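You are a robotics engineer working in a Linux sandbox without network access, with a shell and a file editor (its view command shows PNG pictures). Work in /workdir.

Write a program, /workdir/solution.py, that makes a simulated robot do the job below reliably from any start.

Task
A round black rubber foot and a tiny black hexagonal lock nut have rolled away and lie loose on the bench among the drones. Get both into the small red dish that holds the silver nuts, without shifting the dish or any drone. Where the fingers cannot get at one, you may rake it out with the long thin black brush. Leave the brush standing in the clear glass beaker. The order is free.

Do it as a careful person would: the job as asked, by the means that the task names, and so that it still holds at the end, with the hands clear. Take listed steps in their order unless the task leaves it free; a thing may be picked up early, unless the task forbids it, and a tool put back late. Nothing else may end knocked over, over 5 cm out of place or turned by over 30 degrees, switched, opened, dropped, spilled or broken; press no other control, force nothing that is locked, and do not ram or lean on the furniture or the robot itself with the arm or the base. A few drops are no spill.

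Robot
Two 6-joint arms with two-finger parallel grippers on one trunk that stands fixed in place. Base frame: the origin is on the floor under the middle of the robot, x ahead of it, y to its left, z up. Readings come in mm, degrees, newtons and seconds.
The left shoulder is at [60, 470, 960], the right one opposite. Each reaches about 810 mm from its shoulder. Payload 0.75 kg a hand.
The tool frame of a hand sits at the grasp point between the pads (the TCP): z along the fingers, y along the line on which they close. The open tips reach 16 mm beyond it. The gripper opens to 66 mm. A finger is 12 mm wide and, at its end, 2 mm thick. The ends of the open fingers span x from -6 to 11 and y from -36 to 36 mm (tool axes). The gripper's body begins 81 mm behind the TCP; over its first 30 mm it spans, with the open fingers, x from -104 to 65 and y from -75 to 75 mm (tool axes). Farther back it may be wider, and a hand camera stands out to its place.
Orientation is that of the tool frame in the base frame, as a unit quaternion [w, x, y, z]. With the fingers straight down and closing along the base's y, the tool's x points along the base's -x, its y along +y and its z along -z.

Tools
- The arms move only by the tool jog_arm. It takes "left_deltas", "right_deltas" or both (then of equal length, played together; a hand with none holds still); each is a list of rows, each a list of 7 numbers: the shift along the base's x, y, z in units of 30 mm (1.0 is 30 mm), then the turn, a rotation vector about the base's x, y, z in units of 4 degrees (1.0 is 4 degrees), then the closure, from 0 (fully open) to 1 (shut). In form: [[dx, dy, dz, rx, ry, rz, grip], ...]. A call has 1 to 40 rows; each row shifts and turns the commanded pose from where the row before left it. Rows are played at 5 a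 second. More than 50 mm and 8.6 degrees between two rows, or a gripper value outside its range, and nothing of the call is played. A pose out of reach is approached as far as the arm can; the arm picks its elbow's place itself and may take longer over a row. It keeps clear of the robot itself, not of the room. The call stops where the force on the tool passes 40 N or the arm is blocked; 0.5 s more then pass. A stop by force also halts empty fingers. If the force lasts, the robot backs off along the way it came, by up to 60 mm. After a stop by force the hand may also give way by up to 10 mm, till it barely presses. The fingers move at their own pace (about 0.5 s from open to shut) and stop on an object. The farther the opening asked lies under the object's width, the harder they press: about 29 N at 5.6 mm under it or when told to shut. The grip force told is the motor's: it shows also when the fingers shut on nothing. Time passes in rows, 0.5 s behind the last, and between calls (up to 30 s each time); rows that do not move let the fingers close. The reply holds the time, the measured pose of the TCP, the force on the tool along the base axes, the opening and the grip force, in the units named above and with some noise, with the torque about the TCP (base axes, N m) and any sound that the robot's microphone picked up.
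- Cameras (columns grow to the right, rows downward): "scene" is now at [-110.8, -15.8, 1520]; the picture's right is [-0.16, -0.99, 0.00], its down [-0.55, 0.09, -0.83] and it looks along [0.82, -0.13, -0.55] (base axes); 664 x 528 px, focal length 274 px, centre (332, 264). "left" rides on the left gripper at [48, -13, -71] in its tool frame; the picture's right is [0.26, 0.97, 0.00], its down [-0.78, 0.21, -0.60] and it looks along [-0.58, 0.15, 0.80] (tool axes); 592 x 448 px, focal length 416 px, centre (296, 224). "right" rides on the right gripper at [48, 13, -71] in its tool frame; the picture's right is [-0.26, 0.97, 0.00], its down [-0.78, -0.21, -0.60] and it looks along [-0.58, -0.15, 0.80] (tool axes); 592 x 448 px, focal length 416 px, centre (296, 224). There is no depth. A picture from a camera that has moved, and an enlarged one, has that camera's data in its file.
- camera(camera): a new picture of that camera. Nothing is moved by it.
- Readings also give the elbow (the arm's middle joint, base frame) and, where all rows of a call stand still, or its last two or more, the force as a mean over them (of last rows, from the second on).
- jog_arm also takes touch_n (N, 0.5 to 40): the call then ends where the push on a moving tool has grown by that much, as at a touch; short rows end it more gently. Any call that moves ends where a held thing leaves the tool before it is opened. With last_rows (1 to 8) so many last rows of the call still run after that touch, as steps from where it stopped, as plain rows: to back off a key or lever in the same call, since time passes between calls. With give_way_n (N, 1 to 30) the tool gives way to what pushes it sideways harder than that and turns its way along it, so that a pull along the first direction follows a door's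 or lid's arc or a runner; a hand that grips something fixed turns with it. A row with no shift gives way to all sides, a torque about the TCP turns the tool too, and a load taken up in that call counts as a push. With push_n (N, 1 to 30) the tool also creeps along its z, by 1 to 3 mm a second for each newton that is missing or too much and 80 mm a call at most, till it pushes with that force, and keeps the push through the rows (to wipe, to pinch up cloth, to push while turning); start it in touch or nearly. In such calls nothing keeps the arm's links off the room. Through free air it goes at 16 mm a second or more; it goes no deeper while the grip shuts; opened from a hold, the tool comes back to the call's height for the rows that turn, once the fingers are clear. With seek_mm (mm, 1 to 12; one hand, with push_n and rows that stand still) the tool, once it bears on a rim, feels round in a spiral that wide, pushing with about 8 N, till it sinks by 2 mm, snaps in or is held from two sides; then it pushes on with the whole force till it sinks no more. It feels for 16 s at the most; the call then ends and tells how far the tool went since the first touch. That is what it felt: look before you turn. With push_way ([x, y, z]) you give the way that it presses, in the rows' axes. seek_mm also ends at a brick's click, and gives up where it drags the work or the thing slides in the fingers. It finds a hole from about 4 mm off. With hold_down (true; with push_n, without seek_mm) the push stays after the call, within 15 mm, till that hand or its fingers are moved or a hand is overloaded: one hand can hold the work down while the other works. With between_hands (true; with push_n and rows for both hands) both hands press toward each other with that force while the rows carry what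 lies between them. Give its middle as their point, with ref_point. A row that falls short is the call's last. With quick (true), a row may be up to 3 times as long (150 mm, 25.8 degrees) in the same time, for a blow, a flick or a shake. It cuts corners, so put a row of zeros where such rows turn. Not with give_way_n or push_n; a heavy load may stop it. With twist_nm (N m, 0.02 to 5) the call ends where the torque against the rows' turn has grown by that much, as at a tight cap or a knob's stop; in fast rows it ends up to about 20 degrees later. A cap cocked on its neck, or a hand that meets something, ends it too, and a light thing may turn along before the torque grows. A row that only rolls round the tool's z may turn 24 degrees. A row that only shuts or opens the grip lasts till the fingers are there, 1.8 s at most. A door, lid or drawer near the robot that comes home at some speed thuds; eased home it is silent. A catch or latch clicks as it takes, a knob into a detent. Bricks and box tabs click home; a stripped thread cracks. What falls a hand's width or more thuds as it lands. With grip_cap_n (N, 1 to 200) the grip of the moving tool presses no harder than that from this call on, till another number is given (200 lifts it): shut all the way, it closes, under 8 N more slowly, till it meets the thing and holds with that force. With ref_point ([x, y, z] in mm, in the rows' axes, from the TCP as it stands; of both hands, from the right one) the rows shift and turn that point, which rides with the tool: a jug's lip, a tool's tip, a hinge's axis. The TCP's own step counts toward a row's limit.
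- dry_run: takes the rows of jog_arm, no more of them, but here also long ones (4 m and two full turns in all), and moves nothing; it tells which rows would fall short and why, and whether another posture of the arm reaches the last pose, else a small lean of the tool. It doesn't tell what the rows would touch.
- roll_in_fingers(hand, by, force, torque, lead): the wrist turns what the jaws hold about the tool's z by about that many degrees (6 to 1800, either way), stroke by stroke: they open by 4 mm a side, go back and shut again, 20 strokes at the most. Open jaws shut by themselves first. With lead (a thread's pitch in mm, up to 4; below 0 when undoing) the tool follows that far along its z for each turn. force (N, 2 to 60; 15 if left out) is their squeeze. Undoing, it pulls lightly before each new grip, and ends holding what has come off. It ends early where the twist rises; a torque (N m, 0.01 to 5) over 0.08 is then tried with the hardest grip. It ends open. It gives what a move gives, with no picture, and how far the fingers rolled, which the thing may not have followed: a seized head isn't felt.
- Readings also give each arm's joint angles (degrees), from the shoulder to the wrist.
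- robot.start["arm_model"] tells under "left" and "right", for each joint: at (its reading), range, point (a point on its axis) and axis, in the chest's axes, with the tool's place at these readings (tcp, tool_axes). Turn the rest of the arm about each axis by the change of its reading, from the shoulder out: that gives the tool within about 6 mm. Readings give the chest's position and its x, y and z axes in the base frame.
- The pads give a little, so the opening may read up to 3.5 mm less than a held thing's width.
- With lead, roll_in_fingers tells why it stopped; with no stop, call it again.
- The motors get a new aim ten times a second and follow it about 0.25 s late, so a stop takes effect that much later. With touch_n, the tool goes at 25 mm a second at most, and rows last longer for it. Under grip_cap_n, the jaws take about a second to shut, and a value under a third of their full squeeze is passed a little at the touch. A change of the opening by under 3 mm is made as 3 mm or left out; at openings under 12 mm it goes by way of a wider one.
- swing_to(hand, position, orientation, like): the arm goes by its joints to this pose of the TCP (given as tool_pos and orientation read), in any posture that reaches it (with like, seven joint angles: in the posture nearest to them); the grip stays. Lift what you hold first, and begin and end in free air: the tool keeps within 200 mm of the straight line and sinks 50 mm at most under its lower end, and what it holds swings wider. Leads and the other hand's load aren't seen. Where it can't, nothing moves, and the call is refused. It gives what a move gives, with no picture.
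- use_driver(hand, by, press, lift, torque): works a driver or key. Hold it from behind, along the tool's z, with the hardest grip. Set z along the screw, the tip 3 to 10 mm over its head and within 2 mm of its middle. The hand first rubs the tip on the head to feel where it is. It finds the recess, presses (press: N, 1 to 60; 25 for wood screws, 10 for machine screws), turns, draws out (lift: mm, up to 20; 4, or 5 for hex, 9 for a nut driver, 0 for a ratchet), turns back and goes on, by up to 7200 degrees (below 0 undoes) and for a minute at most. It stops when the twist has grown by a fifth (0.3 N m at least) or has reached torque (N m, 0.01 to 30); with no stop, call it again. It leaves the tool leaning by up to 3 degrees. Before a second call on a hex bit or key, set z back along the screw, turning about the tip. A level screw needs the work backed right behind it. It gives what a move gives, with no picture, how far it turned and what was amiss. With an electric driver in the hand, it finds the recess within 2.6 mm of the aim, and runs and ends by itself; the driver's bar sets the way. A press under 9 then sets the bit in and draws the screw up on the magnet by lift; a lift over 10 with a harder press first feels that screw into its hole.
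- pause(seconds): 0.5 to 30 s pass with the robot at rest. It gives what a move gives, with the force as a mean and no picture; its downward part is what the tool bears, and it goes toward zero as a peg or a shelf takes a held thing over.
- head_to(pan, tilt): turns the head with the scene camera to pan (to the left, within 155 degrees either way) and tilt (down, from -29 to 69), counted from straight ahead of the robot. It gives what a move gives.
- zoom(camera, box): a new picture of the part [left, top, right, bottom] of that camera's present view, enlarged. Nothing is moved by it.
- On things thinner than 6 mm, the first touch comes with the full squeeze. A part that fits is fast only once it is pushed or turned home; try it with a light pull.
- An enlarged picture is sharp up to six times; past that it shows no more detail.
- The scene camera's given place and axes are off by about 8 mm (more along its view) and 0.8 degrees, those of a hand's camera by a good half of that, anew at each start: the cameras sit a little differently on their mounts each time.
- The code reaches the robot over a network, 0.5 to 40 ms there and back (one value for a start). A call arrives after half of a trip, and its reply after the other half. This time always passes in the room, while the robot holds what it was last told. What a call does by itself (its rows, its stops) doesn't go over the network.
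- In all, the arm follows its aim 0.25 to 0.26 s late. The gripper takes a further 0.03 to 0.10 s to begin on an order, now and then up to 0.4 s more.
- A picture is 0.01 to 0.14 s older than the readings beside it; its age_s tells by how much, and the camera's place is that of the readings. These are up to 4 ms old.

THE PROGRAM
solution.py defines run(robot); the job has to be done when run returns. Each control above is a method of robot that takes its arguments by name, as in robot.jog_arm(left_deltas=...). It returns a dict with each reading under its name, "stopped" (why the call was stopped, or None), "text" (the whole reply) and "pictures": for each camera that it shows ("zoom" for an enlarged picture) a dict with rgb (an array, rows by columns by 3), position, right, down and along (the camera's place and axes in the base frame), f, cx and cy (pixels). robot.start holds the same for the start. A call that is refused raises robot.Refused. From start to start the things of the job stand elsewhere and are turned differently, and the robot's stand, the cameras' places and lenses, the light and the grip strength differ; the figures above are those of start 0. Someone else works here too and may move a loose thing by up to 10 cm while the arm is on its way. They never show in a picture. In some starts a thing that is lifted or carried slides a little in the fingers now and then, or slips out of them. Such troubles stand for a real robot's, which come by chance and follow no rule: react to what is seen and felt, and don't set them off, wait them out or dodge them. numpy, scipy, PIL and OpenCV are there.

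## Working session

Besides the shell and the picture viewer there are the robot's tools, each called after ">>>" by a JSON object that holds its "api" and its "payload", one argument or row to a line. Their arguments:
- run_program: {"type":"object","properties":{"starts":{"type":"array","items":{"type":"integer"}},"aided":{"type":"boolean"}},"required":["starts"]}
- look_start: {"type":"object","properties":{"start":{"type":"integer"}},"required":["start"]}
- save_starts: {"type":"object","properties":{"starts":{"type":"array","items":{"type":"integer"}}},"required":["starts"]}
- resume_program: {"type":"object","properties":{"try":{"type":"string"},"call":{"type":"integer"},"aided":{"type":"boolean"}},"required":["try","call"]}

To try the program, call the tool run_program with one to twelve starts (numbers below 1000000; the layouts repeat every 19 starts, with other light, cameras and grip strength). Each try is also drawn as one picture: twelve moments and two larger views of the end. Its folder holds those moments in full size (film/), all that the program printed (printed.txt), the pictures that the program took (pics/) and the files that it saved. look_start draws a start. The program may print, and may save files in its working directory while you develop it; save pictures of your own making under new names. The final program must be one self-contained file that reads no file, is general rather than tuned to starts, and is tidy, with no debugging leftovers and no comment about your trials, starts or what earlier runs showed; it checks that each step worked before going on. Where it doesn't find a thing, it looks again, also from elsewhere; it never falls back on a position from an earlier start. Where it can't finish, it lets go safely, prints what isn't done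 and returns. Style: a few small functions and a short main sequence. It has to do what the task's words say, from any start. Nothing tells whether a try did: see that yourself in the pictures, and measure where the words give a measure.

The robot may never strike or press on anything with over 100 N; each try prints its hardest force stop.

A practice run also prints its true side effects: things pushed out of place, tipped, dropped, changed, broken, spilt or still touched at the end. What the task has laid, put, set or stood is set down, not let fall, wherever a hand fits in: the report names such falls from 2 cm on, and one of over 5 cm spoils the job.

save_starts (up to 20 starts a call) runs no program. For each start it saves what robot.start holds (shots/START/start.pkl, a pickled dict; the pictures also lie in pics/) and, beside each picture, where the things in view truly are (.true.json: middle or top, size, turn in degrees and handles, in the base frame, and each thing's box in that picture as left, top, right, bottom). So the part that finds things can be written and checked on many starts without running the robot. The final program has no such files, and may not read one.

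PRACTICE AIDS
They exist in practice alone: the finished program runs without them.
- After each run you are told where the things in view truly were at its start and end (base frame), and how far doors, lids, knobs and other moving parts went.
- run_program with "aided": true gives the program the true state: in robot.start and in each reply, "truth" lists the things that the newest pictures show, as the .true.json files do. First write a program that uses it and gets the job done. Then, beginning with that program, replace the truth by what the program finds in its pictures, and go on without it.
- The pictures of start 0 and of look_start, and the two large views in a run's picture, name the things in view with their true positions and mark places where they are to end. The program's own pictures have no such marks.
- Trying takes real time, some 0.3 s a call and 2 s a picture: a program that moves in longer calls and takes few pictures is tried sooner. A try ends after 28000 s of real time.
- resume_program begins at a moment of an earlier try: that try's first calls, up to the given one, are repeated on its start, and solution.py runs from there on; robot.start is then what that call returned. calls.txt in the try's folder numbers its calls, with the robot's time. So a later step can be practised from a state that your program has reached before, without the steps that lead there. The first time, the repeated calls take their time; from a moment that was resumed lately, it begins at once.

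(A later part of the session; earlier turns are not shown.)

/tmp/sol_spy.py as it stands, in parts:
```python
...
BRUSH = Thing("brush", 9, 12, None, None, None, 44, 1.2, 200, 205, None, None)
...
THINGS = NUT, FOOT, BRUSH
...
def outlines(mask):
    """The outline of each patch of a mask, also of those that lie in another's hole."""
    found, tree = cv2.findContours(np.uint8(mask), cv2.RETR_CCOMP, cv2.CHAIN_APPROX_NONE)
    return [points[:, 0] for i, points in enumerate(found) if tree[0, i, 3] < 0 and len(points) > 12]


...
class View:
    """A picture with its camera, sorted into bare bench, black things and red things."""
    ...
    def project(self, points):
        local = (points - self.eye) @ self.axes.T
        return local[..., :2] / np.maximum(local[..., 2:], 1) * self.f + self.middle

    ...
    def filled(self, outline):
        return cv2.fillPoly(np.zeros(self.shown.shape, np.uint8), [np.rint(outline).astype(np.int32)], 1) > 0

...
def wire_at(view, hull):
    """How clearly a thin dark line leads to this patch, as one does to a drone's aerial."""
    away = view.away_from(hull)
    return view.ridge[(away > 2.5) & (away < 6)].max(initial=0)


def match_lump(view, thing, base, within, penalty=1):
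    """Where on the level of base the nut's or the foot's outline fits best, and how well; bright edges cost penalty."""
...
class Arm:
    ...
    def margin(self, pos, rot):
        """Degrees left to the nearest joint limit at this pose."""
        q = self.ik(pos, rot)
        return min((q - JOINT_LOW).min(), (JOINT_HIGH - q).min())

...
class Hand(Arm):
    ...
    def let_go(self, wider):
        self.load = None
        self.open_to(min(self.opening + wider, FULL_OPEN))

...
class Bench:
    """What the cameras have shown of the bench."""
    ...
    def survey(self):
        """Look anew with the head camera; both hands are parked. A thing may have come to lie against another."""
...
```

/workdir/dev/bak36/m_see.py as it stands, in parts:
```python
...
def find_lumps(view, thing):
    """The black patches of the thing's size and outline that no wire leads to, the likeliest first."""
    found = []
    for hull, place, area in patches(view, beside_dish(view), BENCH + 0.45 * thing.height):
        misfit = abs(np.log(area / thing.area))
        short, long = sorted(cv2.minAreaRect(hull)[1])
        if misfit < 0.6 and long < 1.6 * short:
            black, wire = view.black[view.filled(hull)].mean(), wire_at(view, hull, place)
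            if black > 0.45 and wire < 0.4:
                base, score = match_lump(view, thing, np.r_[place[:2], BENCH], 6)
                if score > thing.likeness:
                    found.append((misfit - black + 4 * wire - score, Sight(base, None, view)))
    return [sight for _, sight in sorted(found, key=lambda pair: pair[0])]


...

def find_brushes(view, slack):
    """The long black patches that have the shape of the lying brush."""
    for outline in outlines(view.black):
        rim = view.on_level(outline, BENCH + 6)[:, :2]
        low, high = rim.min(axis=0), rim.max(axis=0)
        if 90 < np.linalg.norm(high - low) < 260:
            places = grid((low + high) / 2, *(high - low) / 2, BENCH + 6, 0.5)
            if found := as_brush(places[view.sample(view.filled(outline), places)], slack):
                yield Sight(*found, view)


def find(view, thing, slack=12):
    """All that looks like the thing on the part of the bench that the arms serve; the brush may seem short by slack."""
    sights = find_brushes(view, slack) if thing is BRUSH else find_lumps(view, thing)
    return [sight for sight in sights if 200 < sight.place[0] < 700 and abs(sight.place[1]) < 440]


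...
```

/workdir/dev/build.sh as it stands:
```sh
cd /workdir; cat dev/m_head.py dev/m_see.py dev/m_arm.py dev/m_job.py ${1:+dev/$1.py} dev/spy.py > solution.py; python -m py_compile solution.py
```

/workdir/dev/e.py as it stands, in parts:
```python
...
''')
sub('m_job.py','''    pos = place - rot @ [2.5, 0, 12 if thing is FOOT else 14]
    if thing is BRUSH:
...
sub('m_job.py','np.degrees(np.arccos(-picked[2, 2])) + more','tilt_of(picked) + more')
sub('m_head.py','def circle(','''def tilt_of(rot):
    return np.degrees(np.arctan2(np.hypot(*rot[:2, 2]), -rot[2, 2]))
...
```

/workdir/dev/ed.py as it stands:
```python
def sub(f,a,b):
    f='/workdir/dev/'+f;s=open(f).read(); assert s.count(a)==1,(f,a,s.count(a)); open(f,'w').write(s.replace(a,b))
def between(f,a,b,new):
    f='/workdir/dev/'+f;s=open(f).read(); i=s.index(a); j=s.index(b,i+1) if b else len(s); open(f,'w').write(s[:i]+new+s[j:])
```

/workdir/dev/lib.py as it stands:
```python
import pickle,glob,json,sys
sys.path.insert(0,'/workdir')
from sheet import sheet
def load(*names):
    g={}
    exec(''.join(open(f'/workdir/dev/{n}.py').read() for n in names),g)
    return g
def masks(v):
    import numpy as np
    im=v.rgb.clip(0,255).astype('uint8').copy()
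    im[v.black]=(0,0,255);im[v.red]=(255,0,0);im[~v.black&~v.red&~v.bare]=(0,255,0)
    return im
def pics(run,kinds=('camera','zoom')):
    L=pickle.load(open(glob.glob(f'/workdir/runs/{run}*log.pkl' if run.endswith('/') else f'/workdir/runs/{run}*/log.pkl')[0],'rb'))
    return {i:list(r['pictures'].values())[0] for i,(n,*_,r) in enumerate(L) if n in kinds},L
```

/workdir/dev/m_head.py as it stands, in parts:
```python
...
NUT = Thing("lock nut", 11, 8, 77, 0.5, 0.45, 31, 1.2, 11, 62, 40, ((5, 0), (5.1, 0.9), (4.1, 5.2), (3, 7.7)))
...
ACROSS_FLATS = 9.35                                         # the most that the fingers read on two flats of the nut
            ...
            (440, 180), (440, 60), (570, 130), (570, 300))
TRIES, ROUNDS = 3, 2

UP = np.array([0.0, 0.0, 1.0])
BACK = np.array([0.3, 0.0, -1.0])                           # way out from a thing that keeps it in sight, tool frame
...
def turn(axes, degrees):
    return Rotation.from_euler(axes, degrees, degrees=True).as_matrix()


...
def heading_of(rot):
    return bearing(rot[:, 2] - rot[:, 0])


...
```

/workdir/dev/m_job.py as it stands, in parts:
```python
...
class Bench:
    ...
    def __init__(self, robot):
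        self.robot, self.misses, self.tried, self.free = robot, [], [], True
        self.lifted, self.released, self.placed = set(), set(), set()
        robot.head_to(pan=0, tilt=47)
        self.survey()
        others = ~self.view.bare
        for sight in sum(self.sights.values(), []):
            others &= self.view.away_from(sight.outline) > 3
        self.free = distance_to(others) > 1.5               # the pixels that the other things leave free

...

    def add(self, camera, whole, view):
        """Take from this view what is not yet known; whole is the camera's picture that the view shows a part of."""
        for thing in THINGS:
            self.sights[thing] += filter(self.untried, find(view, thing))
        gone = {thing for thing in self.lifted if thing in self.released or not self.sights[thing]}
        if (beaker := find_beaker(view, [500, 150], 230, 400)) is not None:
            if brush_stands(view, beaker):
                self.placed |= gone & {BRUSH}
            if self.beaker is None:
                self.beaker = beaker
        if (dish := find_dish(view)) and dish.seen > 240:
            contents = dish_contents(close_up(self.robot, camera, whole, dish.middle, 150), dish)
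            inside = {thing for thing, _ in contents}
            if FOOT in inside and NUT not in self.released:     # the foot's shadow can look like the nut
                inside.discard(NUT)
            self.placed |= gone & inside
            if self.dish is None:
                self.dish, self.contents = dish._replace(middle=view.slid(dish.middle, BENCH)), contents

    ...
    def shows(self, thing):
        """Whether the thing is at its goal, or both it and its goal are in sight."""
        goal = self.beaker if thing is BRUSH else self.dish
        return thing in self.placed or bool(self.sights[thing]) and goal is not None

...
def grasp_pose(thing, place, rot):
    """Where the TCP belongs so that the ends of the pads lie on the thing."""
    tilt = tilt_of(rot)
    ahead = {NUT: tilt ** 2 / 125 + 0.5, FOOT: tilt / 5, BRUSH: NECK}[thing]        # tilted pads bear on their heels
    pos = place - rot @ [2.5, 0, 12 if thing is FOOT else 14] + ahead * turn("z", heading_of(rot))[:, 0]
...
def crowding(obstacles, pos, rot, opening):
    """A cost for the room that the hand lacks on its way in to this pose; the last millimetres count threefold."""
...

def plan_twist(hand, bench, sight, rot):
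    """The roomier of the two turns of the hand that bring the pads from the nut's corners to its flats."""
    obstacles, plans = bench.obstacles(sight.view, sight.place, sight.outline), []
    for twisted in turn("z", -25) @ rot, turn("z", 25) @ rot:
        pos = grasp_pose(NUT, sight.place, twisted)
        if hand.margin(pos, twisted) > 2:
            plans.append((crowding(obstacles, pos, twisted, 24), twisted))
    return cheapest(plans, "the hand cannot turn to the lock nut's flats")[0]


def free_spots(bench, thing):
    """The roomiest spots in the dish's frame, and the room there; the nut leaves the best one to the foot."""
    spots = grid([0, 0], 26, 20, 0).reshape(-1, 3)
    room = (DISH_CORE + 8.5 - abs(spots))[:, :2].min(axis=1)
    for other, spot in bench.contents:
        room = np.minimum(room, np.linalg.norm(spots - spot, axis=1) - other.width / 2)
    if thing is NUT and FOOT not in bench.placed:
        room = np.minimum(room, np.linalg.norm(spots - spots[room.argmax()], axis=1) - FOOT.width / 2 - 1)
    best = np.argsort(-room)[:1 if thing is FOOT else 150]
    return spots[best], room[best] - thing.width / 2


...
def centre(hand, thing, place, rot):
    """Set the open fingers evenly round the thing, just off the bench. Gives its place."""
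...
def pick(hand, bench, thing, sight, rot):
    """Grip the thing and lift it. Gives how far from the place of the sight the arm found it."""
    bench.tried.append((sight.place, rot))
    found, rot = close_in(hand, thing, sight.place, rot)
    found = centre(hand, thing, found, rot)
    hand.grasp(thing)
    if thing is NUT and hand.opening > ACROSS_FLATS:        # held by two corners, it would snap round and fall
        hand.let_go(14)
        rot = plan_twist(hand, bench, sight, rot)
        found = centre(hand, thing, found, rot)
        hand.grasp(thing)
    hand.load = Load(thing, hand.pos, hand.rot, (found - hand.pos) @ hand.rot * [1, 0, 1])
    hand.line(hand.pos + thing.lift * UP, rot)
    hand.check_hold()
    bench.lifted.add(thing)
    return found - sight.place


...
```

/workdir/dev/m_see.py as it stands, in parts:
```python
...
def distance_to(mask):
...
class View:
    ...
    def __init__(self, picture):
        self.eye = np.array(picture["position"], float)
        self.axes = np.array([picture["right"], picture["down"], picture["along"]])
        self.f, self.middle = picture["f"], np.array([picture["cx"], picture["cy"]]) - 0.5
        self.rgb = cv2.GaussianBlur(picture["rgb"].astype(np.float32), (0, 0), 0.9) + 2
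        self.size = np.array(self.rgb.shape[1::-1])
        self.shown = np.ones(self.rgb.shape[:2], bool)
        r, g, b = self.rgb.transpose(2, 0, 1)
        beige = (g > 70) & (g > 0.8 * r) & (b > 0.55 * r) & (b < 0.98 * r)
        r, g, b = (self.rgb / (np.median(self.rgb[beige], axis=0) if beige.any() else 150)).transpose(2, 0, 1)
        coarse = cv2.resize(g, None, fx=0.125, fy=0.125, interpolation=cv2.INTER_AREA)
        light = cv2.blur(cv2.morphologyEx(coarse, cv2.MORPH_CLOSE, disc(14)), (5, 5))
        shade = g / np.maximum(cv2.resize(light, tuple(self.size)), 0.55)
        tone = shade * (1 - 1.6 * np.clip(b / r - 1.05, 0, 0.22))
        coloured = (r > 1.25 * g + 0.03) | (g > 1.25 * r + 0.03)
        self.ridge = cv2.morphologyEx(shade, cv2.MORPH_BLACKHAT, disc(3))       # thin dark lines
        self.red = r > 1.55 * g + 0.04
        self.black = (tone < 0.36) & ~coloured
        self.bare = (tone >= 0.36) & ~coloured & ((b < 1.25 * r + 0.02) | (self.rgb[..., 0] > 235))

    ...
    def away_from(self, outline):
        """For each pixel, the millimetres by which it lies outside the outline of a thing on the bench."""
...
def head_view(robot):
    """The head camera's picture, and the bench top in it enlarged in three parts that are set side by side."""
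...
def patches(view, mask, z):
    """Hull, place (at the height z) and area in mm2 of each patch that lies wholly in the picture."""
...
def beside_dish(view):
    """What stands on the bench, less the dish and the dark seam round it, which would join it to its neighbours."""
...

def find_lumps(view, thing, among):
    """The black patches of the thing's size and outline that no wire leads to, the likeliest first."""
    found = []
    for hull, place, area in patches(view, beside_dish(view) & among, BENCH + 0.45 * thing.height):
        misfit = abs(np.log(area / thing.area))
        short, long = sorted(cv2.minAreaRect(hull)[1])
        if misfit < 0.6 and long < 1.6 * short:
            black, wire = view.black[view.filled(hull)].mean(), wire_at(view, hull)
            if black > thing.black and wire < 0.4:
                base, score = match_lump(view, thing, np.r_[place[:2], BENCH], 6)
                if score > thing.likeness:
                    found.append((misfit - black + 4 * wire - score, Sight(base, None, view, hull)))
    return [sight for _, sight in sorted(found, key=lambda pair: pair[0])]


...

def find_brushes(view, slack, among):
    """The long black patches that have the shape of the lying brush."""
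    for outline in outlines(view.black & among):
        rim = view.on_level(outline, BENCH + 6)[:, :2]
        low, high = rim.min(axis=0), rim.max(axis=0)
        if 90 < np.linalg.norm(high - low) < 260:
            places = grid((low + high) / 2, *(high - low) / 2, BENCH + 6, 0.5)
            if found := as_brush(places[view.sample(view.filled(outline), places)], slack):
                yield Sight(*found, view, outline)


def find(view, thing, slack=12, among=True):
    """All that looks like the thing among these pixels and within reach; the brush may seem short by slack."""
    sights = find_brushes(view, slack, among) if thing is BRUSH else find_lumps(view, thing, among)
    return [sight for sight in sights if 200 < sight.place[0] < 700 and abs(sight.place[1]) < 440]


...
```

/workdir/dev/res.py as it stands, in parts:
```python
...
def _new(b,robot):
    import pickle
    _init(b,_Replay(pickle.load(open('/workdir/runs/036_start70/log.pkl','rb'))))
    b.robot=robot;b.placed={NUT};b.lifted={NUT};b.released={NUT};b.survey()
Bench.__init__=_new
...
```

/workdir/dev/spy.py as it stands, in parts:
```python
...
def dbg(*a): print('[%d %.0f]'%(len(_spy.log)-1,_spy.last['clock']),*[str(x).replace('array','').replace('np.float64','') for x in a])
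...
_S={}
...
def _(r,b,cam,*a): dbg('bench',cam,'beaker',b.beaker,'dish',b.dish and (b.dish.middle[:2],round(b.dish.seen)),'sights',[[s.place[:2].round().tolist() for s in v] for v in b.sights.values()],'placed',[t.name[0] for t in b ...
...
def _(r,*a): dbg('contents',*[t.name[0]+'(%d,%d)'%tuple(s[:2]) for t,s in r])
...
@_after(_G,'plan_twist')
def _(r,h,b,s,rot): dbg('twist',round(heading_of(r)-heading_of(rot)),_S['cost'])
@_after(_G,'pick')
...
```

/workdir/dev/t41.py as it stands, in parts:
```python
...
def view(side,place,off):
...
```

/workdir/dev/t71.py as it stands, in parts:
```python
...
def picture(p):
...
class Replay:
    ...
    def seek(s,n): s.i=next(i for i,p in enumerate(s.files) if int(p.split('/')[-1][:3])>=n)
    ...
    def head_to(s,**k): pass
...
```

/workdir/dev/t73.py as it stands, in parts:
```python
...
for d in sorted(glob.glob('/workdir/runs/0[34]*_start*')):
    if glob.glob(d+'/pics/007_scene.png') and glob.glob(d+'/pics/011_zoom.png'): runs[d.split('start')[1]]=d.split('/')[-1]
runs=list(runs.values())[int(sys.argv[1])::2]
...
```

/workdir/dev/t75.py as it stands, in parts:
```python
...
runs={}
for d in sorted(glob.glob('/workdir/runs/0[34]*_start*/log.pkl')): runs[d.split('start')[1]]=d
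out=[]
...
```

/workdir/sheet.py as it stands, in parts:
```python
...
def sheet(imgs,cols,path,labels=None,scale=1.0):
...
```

```bash
cd /workdir; grep -h "\] twist" runs/04*/dev.txt | awk '{print $4,$5}' | tr '\n' ';'; echo; grep -h "plan lock" runs/0[34]*/dev.txt | awk '{print int($6)}' | sort -n | uniq -c | tr '\n' ';'; echo; grep -h "plan rubber" runs/0[34]*/dev.txt | awk '{print int($6)}' | sort -n | uniq -c | tr '\n' ';'; echo; grep -c "left the tool" runs/04[0-6]*/printed.txt runs/04[0-2]*/dev.txt | grep -v ":0"
```

```text
[-1. -0.1;[-2.7 1.9;[-3. 1.6;[-0.3 1.3;[-2.5 -6.2;[-1.4 1.7;[-1.8 5.4;[-1. 1.9;[-1.8 1.8;[-1.7 0.9;[ 0.4;[-1.8 1.7;[ 1.9;[ 0.8;[-0.9 -8.9;[ 1.4;[ 0.6;[-1.3 -0.9;[-2.1 2.6;[ 0.1;[-3.7 -0.1;[-2.1 1.2;[-1.3 0.6;[-2.2 2.8;[-4.4 0.8;[-3.6 2.;[-7.8 6.8;[-1.8 7.5;[-2.7 0.1;[-0.4 0.9;[-0.7 0.4;[-0.5 2.5;[-1.1 2.;[-0.5 -0.9;[-2.2 -0.3;[-2. -1.2;[ 0.8;[ 4.4;[-5.3 -4.2;-25 12.0;[-2. 2.2;[-1.2 1.8;[ 3.;[-2.4 3.5;-25 13.8;[ 7.1;[ 1.1;[ 3.;[-0.9 0.;-25 12.1;[ 2.4;[ 0.1;[-2.6 3.;[-0.8 -0.7;-25 12.2;[-3.4 -9.2;[ 0.7;[-0.5 -1.7;[-1.6 -1.1;-25 12.2;[-2.1 -3.4;[-0.8 -0.5;[-2.3 -0.8;[ 2.;[-0.3 -4.9;[ 11.6;[ 9.9;[ 8.5;[-0.2 -1.;[ 5.8;-25 14.0;[ 4.4;[ 0.6;[ 1.3;[-1.2 -1.1;-25 12.6;[ 8.;[ 3.1;[ 3.7;[-2.6 -1.8;-25 16.0;[-2. -0.4;[-1.7 1.3;[-3. 5.6;[-1.4 2.2;[-3.1 -6.3;[-1.5 1.8;[-1.5 4.6;[-0.6 1.7;[-1.7 -5.5;[ 6.5;[-1.9 -2.7;[ 3.1;-25 12.0;[-3.4 0.9;[-2.1 1.6;[ 2.6;[-2.3 3.1;[ 5.7;[ 1.6;[-0.8 -8.9;[ 0.7;-25 13.4;[3.4 4.2;[-0.9 1.5;[-0.8 2.7;[-0.9 2.;25 16.5;[-4.5 0.2;[-1. 0.9;[ 1.6;[-3.6 -2.1;-25 14.3;[-0.7 -2.1;[-1.4 -0.5;
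      6 0;      3 1;      3 2;      2 3;      3 4;      2 5;      2 6;      1 7;      7 14;     25 15;     42 16;     20 17;      4 18;      1 19;      1 43;      1 44;
      5 1;      8 2;      5 3;      3 4;     14 5;     15 6;      4 7;      5 8;      9 9;      9 10;      9 11;      6 12;      7 13;      5 14;      2 16;      2 17;      2 19;      2 20;      1 22;      2 24;      1 28;      2 29;      1 30;      1 31;      1 33;      1 39;
runs/046_start114/printed.txt:2
runs/046_start117/printed.txt:1
runs/040_start63/dev.txt:1
runs/040_start70/dev.txt:1
runs/040_start89/dev.txt:1
runs/040_start93/dev.txt:1
runs/042_start99/dev.txt:1
```

```bash
cd /workdir/dev; cat > e2.py <<'E'
from ed import *
sub('m_see.py','r > 1.55 * g + 0.04','r > 1.4 * g + 0.04')
between('m_job.py','def plan_twist','def free_spots','''def plan_twist(hand, bench, sight, rot):
    """The roomier turn of the hand that brings the pads from the nut's corners to its flats; None if both are tight."""
    obstacles, best, least = bench.obstacles(sight.view, sight.place, sight.outline), None, TIGHT
    for twisted in turn("z", -25) @ rot, turn("z", 25) @ rot:
        pos = grasp_pose(NUT, sight.place, twisted)
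        if hand.margin(pos, twisted) > 2 and (cost := crowding(obstacles, pos, twisted, 24)) < least:
            best, least = twisted, cost
    return best


''')
sub('m_job.py','''    if thing is NUT and hand.opening > ACROSS_FLATS:        # held by two corners, it would snap round and fall
        hand.let_go(14)
        rot = plan_twist(hand, bench, sight, rot)
        found = centre(hand, thing, found, rot)
''','''    by_corners = thing is NUT and hand.opening > ACROSS_FLATS       # held so, it may snap round and fall
    if by_corners and (twisted := plan_twist(hand, bench, sight, rot)) is not None:
        hand.let_go(14)
        found, rot = centre(hand, thing, found, twisted), twisted
''')
sub('m_head.py','TRIES, ROUNDS = 3, 2\n','TRIES, ROUNDS = 3, 2\nTIGHT = 20                                                  # the crowding at which 4 mm of room are left\n')
sub('spy.py',"def _(r,h,b,s,rot): dbg('twist',round(heading_of(r)-heading_of(rot)),_S['cost'])","def _(r,h,b,s,rot): dbg('twist',r is not None and round(heading_of(r)-heading_of(rot)))")
E
cat ed.py; python e2.py; grep -n -A14 "^def plan_twist" m_job.py; grep -n -A18 "^def pick" m_job.py; grep -n "left the tool" -B3 -A4 ../runs/042_start99/dev.txt | cut -c1-200
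```

```text
def sub(f,a,b):
    f='/workdir/dev/'+f;s=open(f).read(); assert s.count(a)==1,(f,a,s.count(a)); open(f,'w').write(s.replace(a,b))
def between(f,a,b,new):
    f='/workdir/dev/'+f;s=open(f).read(); i=s.index(a); j=s.index(b,i+1) if b else len(s); open(f,'w').write(s[:i]+new+s[j:])
135:def plan_twist(hand, bench, sight, rot):
136-    """The roomier turn of the hand that brings the pads from the nut's corners to its flats; None if both are tight."""
137-    obstacles, best, least = bench.obstacles(sight.view, sight.place, sight.outline), None, TIGHT
138-    for twisted in turn("z", -25) @ rot, turn("z", 25) @ rot:
139-        pos = grasp_pose(NUT, sight.place, twisted)
140-        if hand.margin(pos, twisted) > 2 and (cost := crowding(obstacles, pos, twisted, 24)) < least:
141-            best, least = twisted, cost
142-    return best
143-
144-
145-def free_spots(bench, thing):
146-    """The roomiest spots in the dish's frame, and the room there; the nut leaves the best one to the foot."""
147-    spots = grid([0, 0], 26, 20, 0).reshape(-1, 3)
148-    room = (DISH_CORE + 8.5 - abs(spots))[:, :2].min(axis=1)
149-    for other, spot in bench.contents:
259:def pick(hand, bench, thing, sight, rot):
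260-    """Grip the thing and lift it. Gives how far from the place of the sight the arm found it."""
261-    bench.tried.append((sight.place, rot))
262-    found, rot = close_in(hand, thing, sight.place, rot)
263-    found = centre(hand, thing, found, rot)
264-    hand.grasp(thing)
265-    by_corners = thing is NUT and hand.opening > ACROSS_FLATS       # held so, it may snap round and fall
266-    if by_corners and (twisted := plan_twist(hand, bench, sight, rot)) is not None:
267-        hand.let_go(14)
268-        found, rot = centre(hand, thing, found, twisted), twisted
269-        hand.grasp(thing)
270-    hand.load = Load(thing, hand.pos, hand.rot, (found - hand.pos) @ hand.rot * [1, 0, 1])
271-    hand.line(hand.pos + thing.lift * UP, rot)
272-    hand.check_hold()
273-    bench.lifted.add(thing)
274-    return found - sight.place
275-
276-
277-def sight_dish(hand, pos, rot, middle, yaw, within):
22-[42 49] grasped lock nut 8.7 16.6
23-[43 51] lifted lock nut 8.7 base [ 4.5 -0.  16. ] shift [-6.8  8.3  0.2]
24-[43 51] spot [-13.  -3.   0.] -10.6 right tilt 5 swing 15 elbow 61
25:Trouble: stopped in row 5 (right hand): the held thing left the tool; the commanded pose is now the measured one
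26-[44 55] letting go lock nut 0.0 ('err', ([-176.6,  168.2]), 'z', 896.0, 'tilt', 98, 'dish', [449.0, -89.0])
27-[53 61] contents s(-1,-18) s(-21,11) s(28,16) s(22,-16) s(1,18) s(-25,-15)
28-[53 61] bench scene beaker [551. 251. 995.] dish (([454.2, -91.4]), 328) sights [[], [[367.0, -202.0]], [[342.0, 99.0]]] placed []
29-[55 65] mount [ 52.3  11.5 -78.7]
```

```bash
cd /workdir/dev; cat > t76.py <<'E'
from t71 import *
r=Replay('042_start99');print([p.split('/')[-1][:-4] for p in r.files][:30])
b=Bench(r);first=b.view
scenes=[int(p.split('/')[-1][:3]) for p in r.files[3:] if 'scene' in p]
r.seek(scenes[1]);b.survey();v=b.view
ratio=v.rgb[...,1]/first.rgb[...,1];ratio/=np.median(ratio)
u,w=v.project(np.array([294,-287,903.])).astype(int);print(u,w,v.size)
sl=np.s_[w-40:w+40,u-60:u+60];up=lambda a:cv2.resize(np.uint8(a),None,fx=4,fy=4,interpolation=cv2.INTER_NEAREST)
raw=View(dict(position=v.eye,right=v.axes[0],down=v.axes[1],along=v.axes[2],f=v.f,cx=v.middle[0]+.5,cy=v.middle[1]+.5,rgb=v.rgb-2))
sheet([up(v.rgb.clip(0,255)[sl]),up(masks(raw)[sl]),up(np.dstack([(ratio[sl]*128).clip(0,255)]*3)),up(np.dstack([ratio[sl]<0.8,ratio[sl]<0.7,v.shown[sl]])*255)],2,'/tmp/a.png')
print((ratio<0.75).mean(),len(outlines(ratio<0.75)))
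E
python t76.py
```

```text
['000_left', '000_right', '000_scene', '007_scene', '008_zoom', '009_zoom', '010_zoom', '011_zoom', '015_right', '017_right', '030_right', '036_right', '041_right', '047_right', '059_scene', '060_zoom', '061_zoom', '062_zoom', '063_zoom', '065_right', '066_zoom', '069_right', '070_zoom', '072_right', '073_zoom', '076_right', '078_right', '081_right', '083_right', '084_zoom']
1409 454 [1992  528]
0.003779321832785688 43
```

View /tmp/a.png

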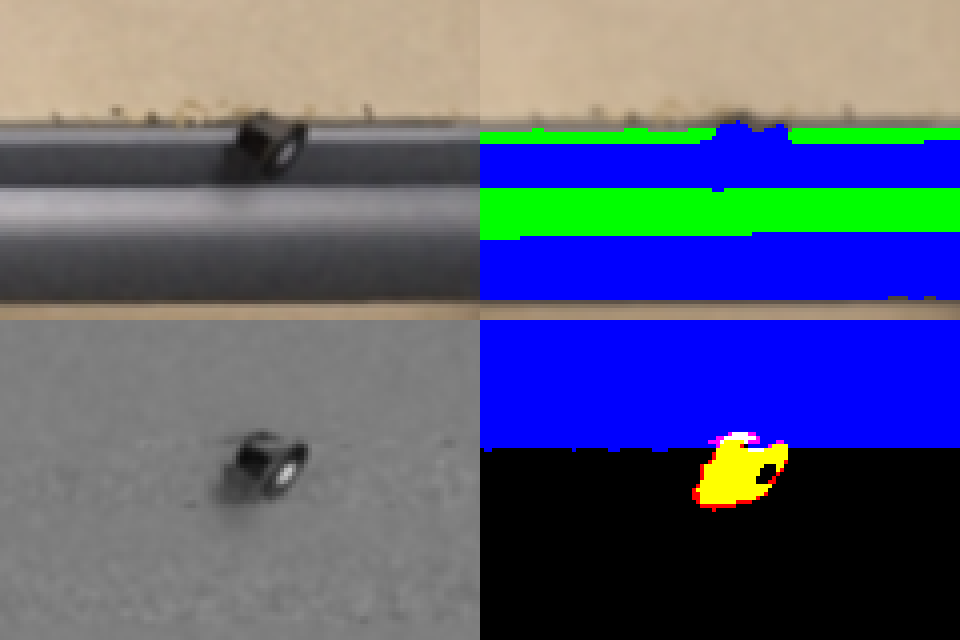

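```bash
cd /workdir/dev; cat > e3.py <<'E'
from ed import *
sub('m_see.py','''        self.eye = np.array(picture["position"], float)
''','''        self.picture, self.eye = picture, np.array(picture["position"], float)
''')
sub('m_see.py','''def find_lumps(view, thing, among):''','''def changes(view, before):
    """A view of plain bench with only what has darkened the picture since its green channel was as before."""
    ratio = view.rgb[..., 1] / before
    ratio = np.where(beside_dish(view), np.minimum(ratio / np.median(ratio), 1) ** 2, 1)
    return View(dict(view.picture, rgb=ratio[..., None] * [200, 180, 150]))


def find_lumps(view, thing):''')
sub('m_see.py','patches(view, beside_dish(view) & among, ','patches(view, beside_dish(view), ')
sub('m_see.py','def find_brushes(view, slack, among):','def find_brushes(view, slack):')
sub('m_see.py','outlines(view.black & among)','outlines(view.black)')
sub('m_see.py','''def find(view, thing, slack=12, among=True):
    """All that looks like the thing among these pixels and within reach; the brush may seem short by slack."""
    sights = find_brushes(view, slack, among) if thing is BRUSH else find_lumps(view, thing, among)''','''def find(view, thing, slack=12):
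    """All that looks like the thing and is within reach; the brush may seem short by slack."""
    sights = find_brushes(view, slack) if thing is BRUSH else find_lumps(view, thing)''')
between('m_job.py','        self.robot, self.misses, self.tried, self.free','    def add(self','''        self.robot, self.misses, self.tried, self.backdrop = robot, [], [], None
        self.lifted, self.released, self.placed = set(), set(), set()
        robot.head_to(pan=0, tilt=47)
        self.survey()
        self.backdrop = self.view.rgb[..., 1].copy()        # the first picture without the things of the job
        for sight in sum(self.sights.values(), []):
            self.backdrop[self.view.away_from(sight.outline) < 3] = np.median(self.backdrop)

    def survey(self):
        """Look anew with the head camera; both hands are parked. A thing may have come to lie on something dark."""
        self.whole, self.view = head_view(self.robot)
        self.beaker, self.dish, self.contents, self.sights = None, None, [], {thing: [] for thing in THINGS}
        self.add("scene", self.whole, self.view)
        for thing in THINGS:
            if self.backdrop is not None and not self.shows(thing):
                for sight in filter(self.untried, find(changes(self.view, self.backdrop), thing)):
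                    self.sights[thing].append(sight._replace(view=self.view))

''')
E
python e3.py; cat > t77.py <<'E'
from t71 import *
import sys
runs={}
for d in sorted(glob.glob('/workdir/runs/0[34]*_start*')):
    if glob.glob(d+'/pics/007_scene.png') and glob.glob(d+'/pics/011_zoom.png'): runs[d.split('start')[1]]=d.split('/')[-1]
runs['99']='042_start99'
n_=0;same=0
for run in list(runs.values())[int(sys.argv[1])::2]:
    r=Replay(run);b=Bench(r)
    scenes=[int(p.split('/')[-1][:3]) for p in r.files[3:] if 'scene' in p]
    for n in scenes[1:]:
        r.seek(n);whole,v=head_view(r);c=changes(v,b.backdrop)
        for t in THINGS:
            a=[s.place[:2] for s in find(v,t)];d=[s.place[:2] for s in find(c,t)];n_+=1
            extra=[p for p in d if all(np.linalg.norm(p-q)>6 for q in a)];lost=[p for p in a if all(np.linalg.norm(p-q)>6 for q in d)]
            same+=len(d)-len(extra)
            if extra or lost: print(run,n,t.name,'extra',np.round(extra).tolist(),'lost',np.round(lost).tolist())
print(n_,same)
E
export OMP_NUM_THREADS=1; (timeout 570 python t77.py 0 > /tmp/o0 & timeout 570 python t77.py 1 > /tmp/o1; wait); cat /tmp/o0 /tmp/o1 | cut -c1-130 | head -60
```

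```text
030_start12 57 brush extra [] lost [[331.0, 89.0]]
030_start12 104 brush extra [] lost [[331.0, 89.0]]
030_start22 22 brush extra [] lost [[353.0, 200.0]]
030_start22 70 brush extra [] lost [[353.0, 200.0]]
030_start22 122 brush extra [] lost [[353.0, 200.0]]
030_start27 73 brush extra [] lost [[406.0, 155.0]]
030_start27 123 brush extra [] lost [[406.0, 155.0]]
030_start27 137 brush extra [] lost [[390.0, 105.0]]
031_start32 35 lock nut extra [] lost [[377.0, -207.0]]
031_start32 35 rubber foot extra [] lost [[343.0, -99.0]]
031_start32 35 brush extra [] lost [[355.0, 208.0]]
031_start32 63 lock nut extra [] lost [[377.0, -207.0]]
031_start32 63 rubber foot extra [] lost [[343.0, -99.0]]
031_start32 63 brush extra [] lost [[355.0, 208.0]]
031_start32 115 rubber foot extra [] lost [[343.0, -99.0]]
031_start32 115 brush extra [] lost [[355.0, 208.0]]
031_start32 165 brush extra [] lost [[355.0, 208.0]]
031_start36 59 brush extra [] lost [[346.0, 170.0]]
031_start36 113 brush extra [] lost [[346.0, 170.0]]
031_start36 165 brush extra [] lost [[566.0, 398.0]]
034_start40 158 brush extra [] lost [[498.0, 278.0]]
033_start42 59 brush extra [] lost [[345.0, 119.0]]
033_start42 112 brush extra [] lost [[345.0, 119.0]]
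032_start46 22 lock nut extra [] lost [[385.0, -172.0]]
032_start46 22 brush extra [] lost [[380.0, 161.0]]
032_start46 75 brush extra [] lost [[380.0, 161.0]]
032_start46 120 brush extra [] lost [[379.0, 161.0]]
032_start46 190 brush extra [] lost [[535.0, 135.0]]
033_start50 34 rubber foot extra [] lost [[338.0, -217.0]]
033_start50 34 brush extra [] lost [[341.0, 87.0]]
033_start50 83 rubber foot extra [] lost [[338.0, -217.0]]
033_start50 83 brush extra [] lost [[341.0, 87.0]]
033_start50 132 brush extra [] lost [[341.0, 87.0]]
033_start50 189 brush extra [] lost [[497.0, 173.0]]
033_start52 35 brush extra [] lost [[345.0, 97.0]]
033_start52 85 brush extra [] lost [[345.0, 97.0]]
033_start52 133 brush extra [] lost [[345.0, 97.0]]
042_start54 159 brush extra [] lost [[551.0, 123.0]]
033_start56 203 brush extra [] lost [[567.0, 320.0]]
042_start58 22 brush extra [] lost [[401.0, 98.0]]
042_start58 71 brush extra [] lost [[401.0, 98.0]]
042_start58 126 brush extra [] lost [[401.0, 98.0]]
034_start60 60 brush extra [] lost [[335.0, 192.0]]
034_start60 112 brush extra [] lost [[335.0, 192.0]]
034_start64 22 brush extra [] lost [[393.0, 111.0]]
034_start64 72 brush extra [] lost [[393.0, 111.0]]
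034_start64 121 brush extra [] lost [[393.0, 111.0]]
034_start66 60 brush extra [] lost [[419.0, 154.0]]
034_start66 109 brush extra [] lost [[419.0, 154.0]]
035_start68 57 brush extra [] lost [[424.0, 108.0]]
035_start68 110 brush extra [] lost [[424.0, 108.0]]
035_start72 58 lock nut extra [[371.0, 170.0]] lost []
035_start72 58 brush extra [] lost [[353.0, 141.0]]
035_start76 58 rubber foot extra [] lost [[497.0, -149.0]]
035_start76 58 brush extra [] lost [[405.0, 174.0]]
035_start76 108 brush extra [] lost [[405.0, 174.0]]
035_start78 57 brush extra [] lost [[332.0, 114.0]]
035_start78 109 brush extra [] lost [[332.0, 114.0]]
036_start80 58 lock nut extra [] lost [[700.0, 272.0]]
036_start80 110 lock nut extra [] lost [[700.0, 271.0]]
```

```bash
cd /workdir/dev; python - <<'E'
from ed import *
sub('m_job.py','< 3] = np.median(self.backdrop)','< 3] = 255')
E
export OMP_NUM_THREADS=1; (timeout 570 python t77.py 0 > /tmp/o0 & timeout 570 python t77.py 1 > /tmp/o1; wait); cat /tmp/o0 /tmp/o1 | grep -c "extra \[\] "; cat /tmp/o0 /tmp/o1 | grep "extra \[\] " | grep -v brush | cut -c1-100 | head -20;  cat /tmp/o0 /tmp/o1 | grep -v "extra \[\] " | cut -c1-100 | head -30
```

```text
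33
031_start32 35 lock nut extra [] lost [[377.0, -207.0]]
031_start32 63 lock nut extra [] lost [[377.0, -207.0]]
032_start46 22 lock nut extra [] lost [[385.0, -172.0]]
036_start80 58 lock nut extra [] lost [[700.0, 272.0]]
036_start80 110 lock nut extra [] lost [[700.0, 271.0]]
045_start104 22 lock nut extra [] lost [[405.0, -208.0]]
046_start120 71 lock nut extra [] lost [[425.0, -369.0]]
046_start120 86 lock nut extra [] lost [[425.0, -370.0]]
046_start120 138 lock nut extra [] lost [[424.0, -370.0]]
046_start120 192 lock nut extra [] lost [[425.0, -370.0]]
036_start79 23 lock nut extra [] lost [[319.0, -247.0]]
046_start121 22 lock nut extra [] lost [[370.0, -243.0]]
498 196
042_start99 59 lock nut extra [[296.0, -289.0]] lost []
042_start99 118 lock nut extra [[296.0, -289.0]] lost []
042_start99 176 lock nut extra [[296.0, -289.0]] lost [[698.0, 281.0]]
042_start99 190 lock nut extra [[296.0, -289.0]] lost [[699.0, 281.0]]
042_start99 238 lock nut extra [[296.0, -289.0]] lost []
042_start99 292 lock nut extra [[295.0, -289.0]] lost [[698.0, 280.0]]
042_start99 357 lock nut extra [[296.0, -289.0]] lost [[698.0, 281.0]]
042_start99 368 lock nut extra [[296.0, -289.0]] lost [[698.0, 280.0]]
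501 195
```

```bash
cd /workdir/dev; cat > t78.py <<'E'
from t71 import *
ims=[]
for run,n,p in (('031_start32',35,(377,-207)),('032_start46',22,(385,-172)),('045_start104',22,(405,-208)),('036_start79',23,(319,-247)),('046_start121',22,(370,-243)),('046_start120',71,(425,-369)),('042_start99',59,(296,-289))):
    r=Replay(run);b=Bench(r);r.seek(n);whole,v=head_view(r);c=changes(v,b.backdrop);p=np.r_[p,903.]
    for w in v,c:
        for hull,place,area in patches(w,beside_dish(w),903.6):
            if np.linalg.norm(place-p)<8: print(run,w is c,'area',round(area),np.round(cv2.minAreaRect(hull)[1]),'black',w.black[w.filled(hull)].mean().round(2),'wire',wire_at(w,hull).round(2),'score',match_lump(w,NUT,np.r_[place[:2],900],6)[1].round(2))
    u,w=v.project(p).astype(int);sl=np.s_[w-25:w+25,u-25:u+25];up=lambda a:cv2.resize(np.uint8(a),None,fx=4,fy=4,interpolation=cv2.INTER_NEAREST)
    ims.append(np.vstack([up(v.rgb.clip(0,255)[sl]),up(c.rgb.clip(0,255)[sl])]))
sheet(ims,7,'/tmp/a.png')
E
python t78.py
```

```text
031_start32 False area 45 [7. 9.] black 0.91 wire 0.04 score 0.76
031_start32 True area 36 [6. 9.] black 0.96 wire 0.02 score 0.62
032_start46 False area 65 [10. 11.] black 0.8 wire 0.02 score 0.77
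032_start46 True area 42 [ 7. 10.] black 0.96 wire 0.06 score 0.84
045_start104 False area 61 [9. 9.] black 0.82 wire 0.02 score 0.72
045_start104 True area 38 [7. 7.] black 0.94 wire 0.09 score 0.8
036_start79 False area 51 [10.  8.] black 0.91 wire 0.02 score 0.74
036_start79 True area 34 [7. 8.] black 0.98 wire 0.01 score 0.72
046_start121 False area 53 [8. 9.] black 0.92 wire 0.04 score 0.76
046_start121 True area 37 [6. 9.] black 0.96 wire 0.05 score 0.74
046_start120 False area 71 [12.  8.] black 0.72 wire 0.26 score 0.56
046_start120 True area 54 [12.  6.] black 0.91 wire 0.32 score 0.6
042_start99 True area 81 [18. 13.] black 0.74 wire 0.08 score 0.78
```

View /tmp/a.png

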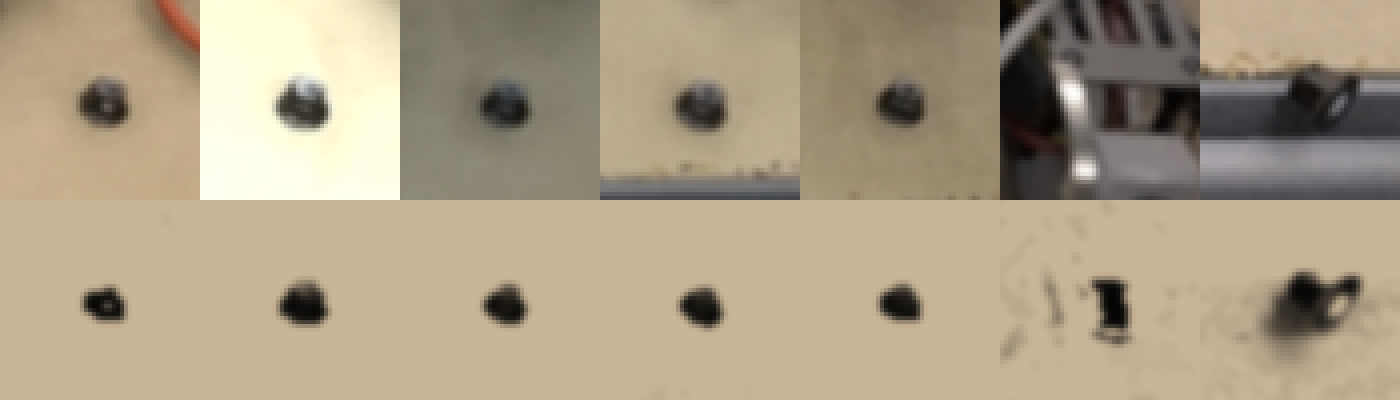

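```bash
cd /workdir/dev; python - <<'E'
from ed import *
sub('m_see.py','np.where(beside_dish(view), np','np.where(distance_to(beside_dish(view)) < 2, np')
sub('res.py',"036_start70","042_start99")
sub('res.py',"b.placed={NUT};b.lifted={NUT};b.released={NUT};","b.lifted={NUT};")
E
export OMP_NUM_THREADS=1; (timeout 570 python t77.py 0 > /tmp/o0 & timeout 570 python t77.py 1 > /tmp/o1; wait); cat /tmp/o0 /tmp/o1 | grep -c "extra \[\] "; cat /tmp/o0 /tmp/o1 | grep "extra \[\] " | grep -v brush | cut -c1-100 | head -20;  cat /tmp/o0 /tmp/o1 | grep -v "extra \[\] " | cut -c1-100 | head -30; sed -n 42,52p ../runs/042_start99/calls.txt; sh build.sh res
```

```text
90
046_start118 59 lock nut extra [[659.0, 286.0]] lost []
046_start118 114 lock nut extra [[659.0, 286.0]] lost []
498 164
042_start99 59 lock nut extra [[698.0, 281.0], [295.0, -289.0]] lost []
042_start99 118 lock nut extra [[698.0, 280.0], [295.0, -289.0]] lost []
042_start99 176 lock nut extra [[295.0, -289.0]] lost []
042_start99 190 lock nut extra [[295.0, -289.0]] lost []
042_start99 238 lock nut extra [[698.0, 280.0], [295.0, -289.0]] lost []
042_start99 292 lock nut extra [[296.0, -289.0]] lost []
042_start99 303 lock nut extra [[698.0, 281.0], [296.0, -289.0]] lost []
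042_start99 357 lock nut extra [[296.0, -289.0]] lost []
042_start99 368 lock nut extra [[296.0, -289.0]] lost []
501 175
42 49.3 s jog_arm
43 51.0 s jog_arm
44 54.6 s jog_arm
45 55.7 s jog_arm
46 57.2 s jog_arm
47 60.4 s jog_arm
48 61.1 s swing_to
49 61.1 s camera
50 61.2 s zoom
51 61.2 s zoom
52 61.3 s zoom
```

```bash
cd /workdir/dev; python - <<'E'
from ed import *
between('m_job.py',"        for sight in sum(self.sights.values(), []):\n            self.backdrop","    def survey",'''        for sights in filter(None, self.sights.values()):
            hole = np.uint8(self.view.away_from(sights[0].outline) < 5)
            self.backdrop = cv2.inpaint(self.backdrop, hole, 3, cv2.INPAINT_NS)

''')
E
export OMP_NUM_THREADS=1; (timeout 570 python t77.py 0 > /tmp/o0 & timeout 570 python t77.py 1 > /tmp/o1; wait); cat /tmp/o0 /tmp/o1 | grep -c "extra \[\] "; cat /tmp/o0 /tmp/o1 | grep "extra \[\] " | cut -c1-100 | head -24;  cat /tmp/o0 /tmp/o1 | grep -v "extra \[\] " | cut -c1-100 | head -30;  sh build.sh res
```

```text
30
031_start36 165 brush extra [] lost [[566.0, 398.0]]
034_start40 158 brush extra [] lost [[498.0, 278.0]]
032_start46 190 brush extra [] lost [[535.0, 135.0]]
033_start50 189 brush extra [] lost [[497.0, 173.0]]
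042_start54 159 brush extra [] lost [[551.0, 123.0]]
033_start56 203 brush extra [] lost [[567.0, 320.0]]
035_start62 60 brush extra [] lost [[402.0, 211.0]]
035_start62 101 brush extra [] lost [[402.0, 211.0]]
034_start66 124 brush extra [] lost [[474.0, 237.0]]
036_start80 58 lock nut extra [] lost [[700.0, 272.0]]
036_start80 110 lock nut extra [] lost [[700.0, 271.0]]
036_start84 169 brush extra [] lost [[632.0, 125.0]]
036_start88 167 brush extra [] lost [[613.0, 180.0]]
042_start92 180 brush extra [] lost [[465.0, 144.0]]
042_start94 192 brush extra [] lost [[581.0, 335.0]]
046_start116 209 brush extra [] lost [[588.0, 280.0]]
046_start120 71 lock nut extra [] lost [[425.0, -369.0]]
046_start120 86 lock nut extra [] lost [[425.0, -370.0]]
046_start120 138 lock nut extra [] lost [[424.0, -370.0]]
046_start120 192 lock nut extra [] lost [[425.0, -370.0]]
030_start17 226 brush extra [] lost [[556.0, 348.0]]
034_start65 165 brush extra [] lost [[575.0, 116.0]]
035_start69 163 brush extra [] lost [[575.0, 161.0]]
036_start73 162 brush extra [] lost [[485.0, 163.0]]
498 197
042_start99 59 lock nut extra [[295.0, -289.0]] lost []
042_start99 118 lock nut extra [[295.0, -289.0]] lost []
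042_start99 176 lock nut extra [[295.0, -289.0]] lost [[698.0, 281.0]]
042_start99 190 lock nut extra [[295.0, -289.0]] lost [[699.0, 281.0]]
042_start99 238 lock nut extra [[295.0, -289.0]] lost []
042_start99 292 lock nut extra [[296.0, -289.0]] lost [[698.0, 280.0]]
042_start99 303 lock nut extra [[296.0, -289.0]] lost []
042_start99 357 lock nut extra [[296.0, -289.0]] lost [[698.0, 281.0]]
042_start99 368 lock nut extra [[296.0, -289.0]] lost [[698.0, 280.0]]
501 197
```

>>> {"api": "resume_program", "payload": {
  "try": "042_start99",
  "call": 48,
  "aided": true
}}

```text
start 99: the program ran to its end; ended at 306 s after 206 calls; force stops 0; side effects: none; picture: runs/047_start99/film.png
truly, at the start (base frame, mm): rubber foot middle [360.0, -198.0, 911.0], turned -88.0 degrees; nut dish middle [449.0, -89.0, 911.0], turned -87.0 degrees; lock nut middle [360.0, -313.0, 904.0], turned -70.0 degrees; flux brush middle [347.0, 52.0, 906.0], turned -90.0 degrees; lab beaker middle [544.0, 247.0, 947.0], turned 72.0 degrees; propeller nut middle [391.0, -275.0, 938.0], turned -90.0 degrees; long-range drone motor middle [391.0, -275.0, 920.0], turned to 0.0 degrees (shut 0.0, open 360.0); spare nut middle [438.0, -111.0, 906.0], turned -80.0 degrees; spare nut middle [464.0, -112.0, 906.0], turned -51.0 degrees; spare nut middle [466.0, -89.0, 906.0], turned -38.0 degrees; propeller middle [532.0, -241.0, 904.0], turned 157.0 degrees; long-range drone middle [485.0, -405.0, 945.0], turned -94.0 degrees; propeller nut middle [590.0, -286.0, 938.0], turned -90.0 degrees; calibration key middle [605.0, 563.0, 945.0], slid to -0.0 (shut 0.0, open 2.0); screw-on propeller middle [323.0, -525.0, 1000.0], turned -90.0 degrees; long-range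 drone motor middle [590.0, -286.0, 920.0], turned to 0.0 degrees (shut 0.0, open 360.0)
truly, at the end (base frame, mm): rubber foot middle [445.0, -71.0, 913.0], turned -132.0 degrees; nut dish middle [449.0, -89.0, 911.0], turned -87.0 degrees; lock nut middle [447.0, -106.0, 906.0], turned -13.0 degrees; flux brush middle [563.0, 234.0, 971.0], turned 147.0 degrees; lab beaker middle [544.0, 247.0, 947.0], turned 71.0 degrees; cargo drone tracking ball middle [362.0, -609.0, 1109.0], turned 178.0 degrees; cargo drone tracking ball middle [361.0, -593.0, 1076.0], turned 178.0 degrees; screw-on propeller middle [323.0, -525.0, 1000.0], turned -90.0 degrees; cargo drone motor middle [329.0, -536.0, 987.0], turned to -0.0 degrees (shut 0.0, open 360.0); propeller nut middle [362.0, -518.0, 938.0], turned -90.0 degrees; long-range drone motor middle [362.0, -518.0, 920.0], turned to 0.0 degrees (shut 0.0, open 360.0); propeller nut middle [391.0, -275.0, 938.0], turned -90.0 degrees; long-range drone motor middle [391.0, -275.0, 920.0], turned to -0.0 degrees (shut 0.0, open 360.0); screw-on propeller middle [535.0, -532.0, 1000.0], turned -90.0 degrees; long-range drone middle [485.0, -405.0, 945.0], turned -94.0 degrees; cargo drone motor middle [541.0, -543.0, 987.0], turned to -0.0 degrees (shut 0.0, open 360.0)
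truly, parts that move: long-range drone motor turns from 0 (shut) to 360 (open) degrees: 0 at the start, 0 to 0 on the way, -0 at the end; calibration key slides from 0 (shut) to 2 (open) mm: -0 at the start, -0 to -0 on the way, -0 at the end; long-range drone motor turns from 0 (shut) to 360 (open) degrees: 0 at the start, 0 to 0 on the way, 0 at the end; long-range drone motor turns from 0 (shut) to 360 (open) degrees: 0 at the start, 0 to 0 on the way, 0 at the end; cargo drone motor turns from 0 (shut) to 360 (open) degrees: -0 at the start, -0 to -0 on the way, -0 at the end; training drone motor turns from 0 (shut) to 360 (open) degrees: -0 at the start, -0 to -0 on the way, -0 at the end; cargo drone motor turns from 0 (shut) to 360 (open) degrees: -0 at the start, -0 to -0 on the way, -0 at the end; cargo drone motor turns from 0 (shut) to 360 (open) degrees: -0 at the start, -0 to -0 on the way, -0 at the end
```

```bash
cd /workdir; grep -v "mount\|contents" runs/047_start99/dev.txt | cut -c1-170 | head -42
```

```text
[6 66] bench scene beaker [551. 251. 995.] dish (([454.4, -91.5]), 335) sights [[[365.0, -319.0], [698.0, 281.0]], [[367.0, -202.0]], [[342.0, 99.0]]] placed []
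[11 66] bench scene beaker [551. 251. 995.] dish (([454.3, -91.5]), 338) sights [[[698.0, 281.0]], [[367.0, -202.0]], [[343.0, 101.0]]] placed []
[11 66] plan lock nut 43.3 left tilt 45 swing 0 elbow 68
Trouble: the lock nut is not where it was seen
[22 81] bench scene beaker [551. 251. 995.] dish (([454.4, -91.5]), 338) sights [[], [[367.0, -202.0]], [[342.0, 99.0]]] placed []
[25 85] bench right beaker [551. 251. 995.] dish (([454.4, -91.5]), 338) sights [[], [[367.0, -202.0]], [[342.0, 99.0]]] placed []
[28 88] bench right beaker [551. 251. 995.] dish (([454.4, -91.5]), 338) sights [[], [[367.0, -202.0]], [[342.0, 99.0], [344.0, 103.0]]] placed []
[31 92] bench right beaker [551. 251. 995.] dish (([454.4, -91.5]), 338) sights [[[356.0, -280.0]], [[367.0, -202.0], [363.0, -195.0]], [[342.0, 99.0], [344.0, 103.0]]] p
[33 96] plan lock nut 10.1 right tilt 0 swing -30 elbow 113
[36 100] locate lock nut [ 0.9 -1.6  0. ] ('true', [354.0, -282.0, 904.0], 180, ([ 2.6,  0.8, -4. ]))
[36 100] track [-0.1 -0.1  0. ] 95
[38 103] track [-7.  -9.2  0. ] 89
[48 114] touch 900.2 [-0.8, -0.5, 8.3] 
Trouble: the lock nut is no longer before the fingers
[57 120] bench scene beaker [551. 251. 995.] dish (([454.3, -91.6]), 338) sights [[], [[367.0, -202.0]], [[343.0, 101.0]]] placed []
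[57 120] plan lock nut 3.7 right tilt 5 swing -40 elbow 128
[60 126] locate lock nut [-1.7  7.8  0. ] ('true', [320.0, -333.0, 904.0], 180, ([ 4. ,  0.5, -4. ]))
[60 126] track [-0.1 -0.1  0. ] 90
[62 128] track [-1.2 -0.5  0. ] 74
[71 138] touch 900.2 [-0.3, 0.5, 11.5] 
[72 138] track [-0.6  0.4  0. ] 46
[77 144] track [-1.6  0.4  0. ] 49
[82 149] track [-0.1 -0.1  0. ] 48
[82 149] centred 900.2 [ 0.5 -0.3 -0.1]
[84 153] grasped lock nut 10.3 10.0
[84 153] twist -25
[86 156] track [0.9 1.9 0. ] 48
[91 161] track [ 1.1 -2.   0. ] 66
[91 161] centred 900.2 [ 1.3 -0.6  0. ]
[93 165] grasped lock nut 9.1 13.2
[94 167] lifted lock nut 9.1 base [ 1.7 -0.  16.8] shift [-3.3  7.8  0.2]
[94 167] spot [-13.  -2.   0.] -10.5 right tilt 5 swing 0 elbow 61
[96 172] dish [-3.9 -5.4  5.3] twist [ 0.8  0.3 -0.7] seen 233 ('true', [449.0, -89.0, 911.0], 0, ([-1.9, -0.2, -5.6]))
[98 174] dish [ 0.  -0.1  0.1] twist [ 0.3  0.2 -0.8] seen 206 ('true', [449.0, -89.0, 911.0], 0, ([-1.9, -1. , -5.8]))
[103 179] letting go lock nut 8.7 ('err', ([-3.9,  4.9]), 'z', 916.0, 'tilt', 174, 'dish', [449.0, -89.0])
[105 182] left lock nut ('err', ([-3.9,  4.9]), 'z', 902.0, 'tilt', 180, 'dish', [449.0, -89.0])
[113 188] bench scene beaker [551. 251. 995.] dish (([454.3, -91.5]), 338) sights [[], [[367.0, -202.0]], [[343.0, 101.0]]] placed ['l']
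[113 188] plan rubber foot 1.7 right tilt 5 swing 0 elbow 104
[116 194] locate rubber foot [-4.7  7.6  0. ] ('true', [360.0, -198.0, 911.0], 0, ([  2. ,   3.2, -11. ]))
[116 194] track [0. 0. 0.] 93
[118 197] track [-0.8 -0.8  0. ] 97
[127 207] touch 900.6 [2.0, 2.2, 11.4] 
```

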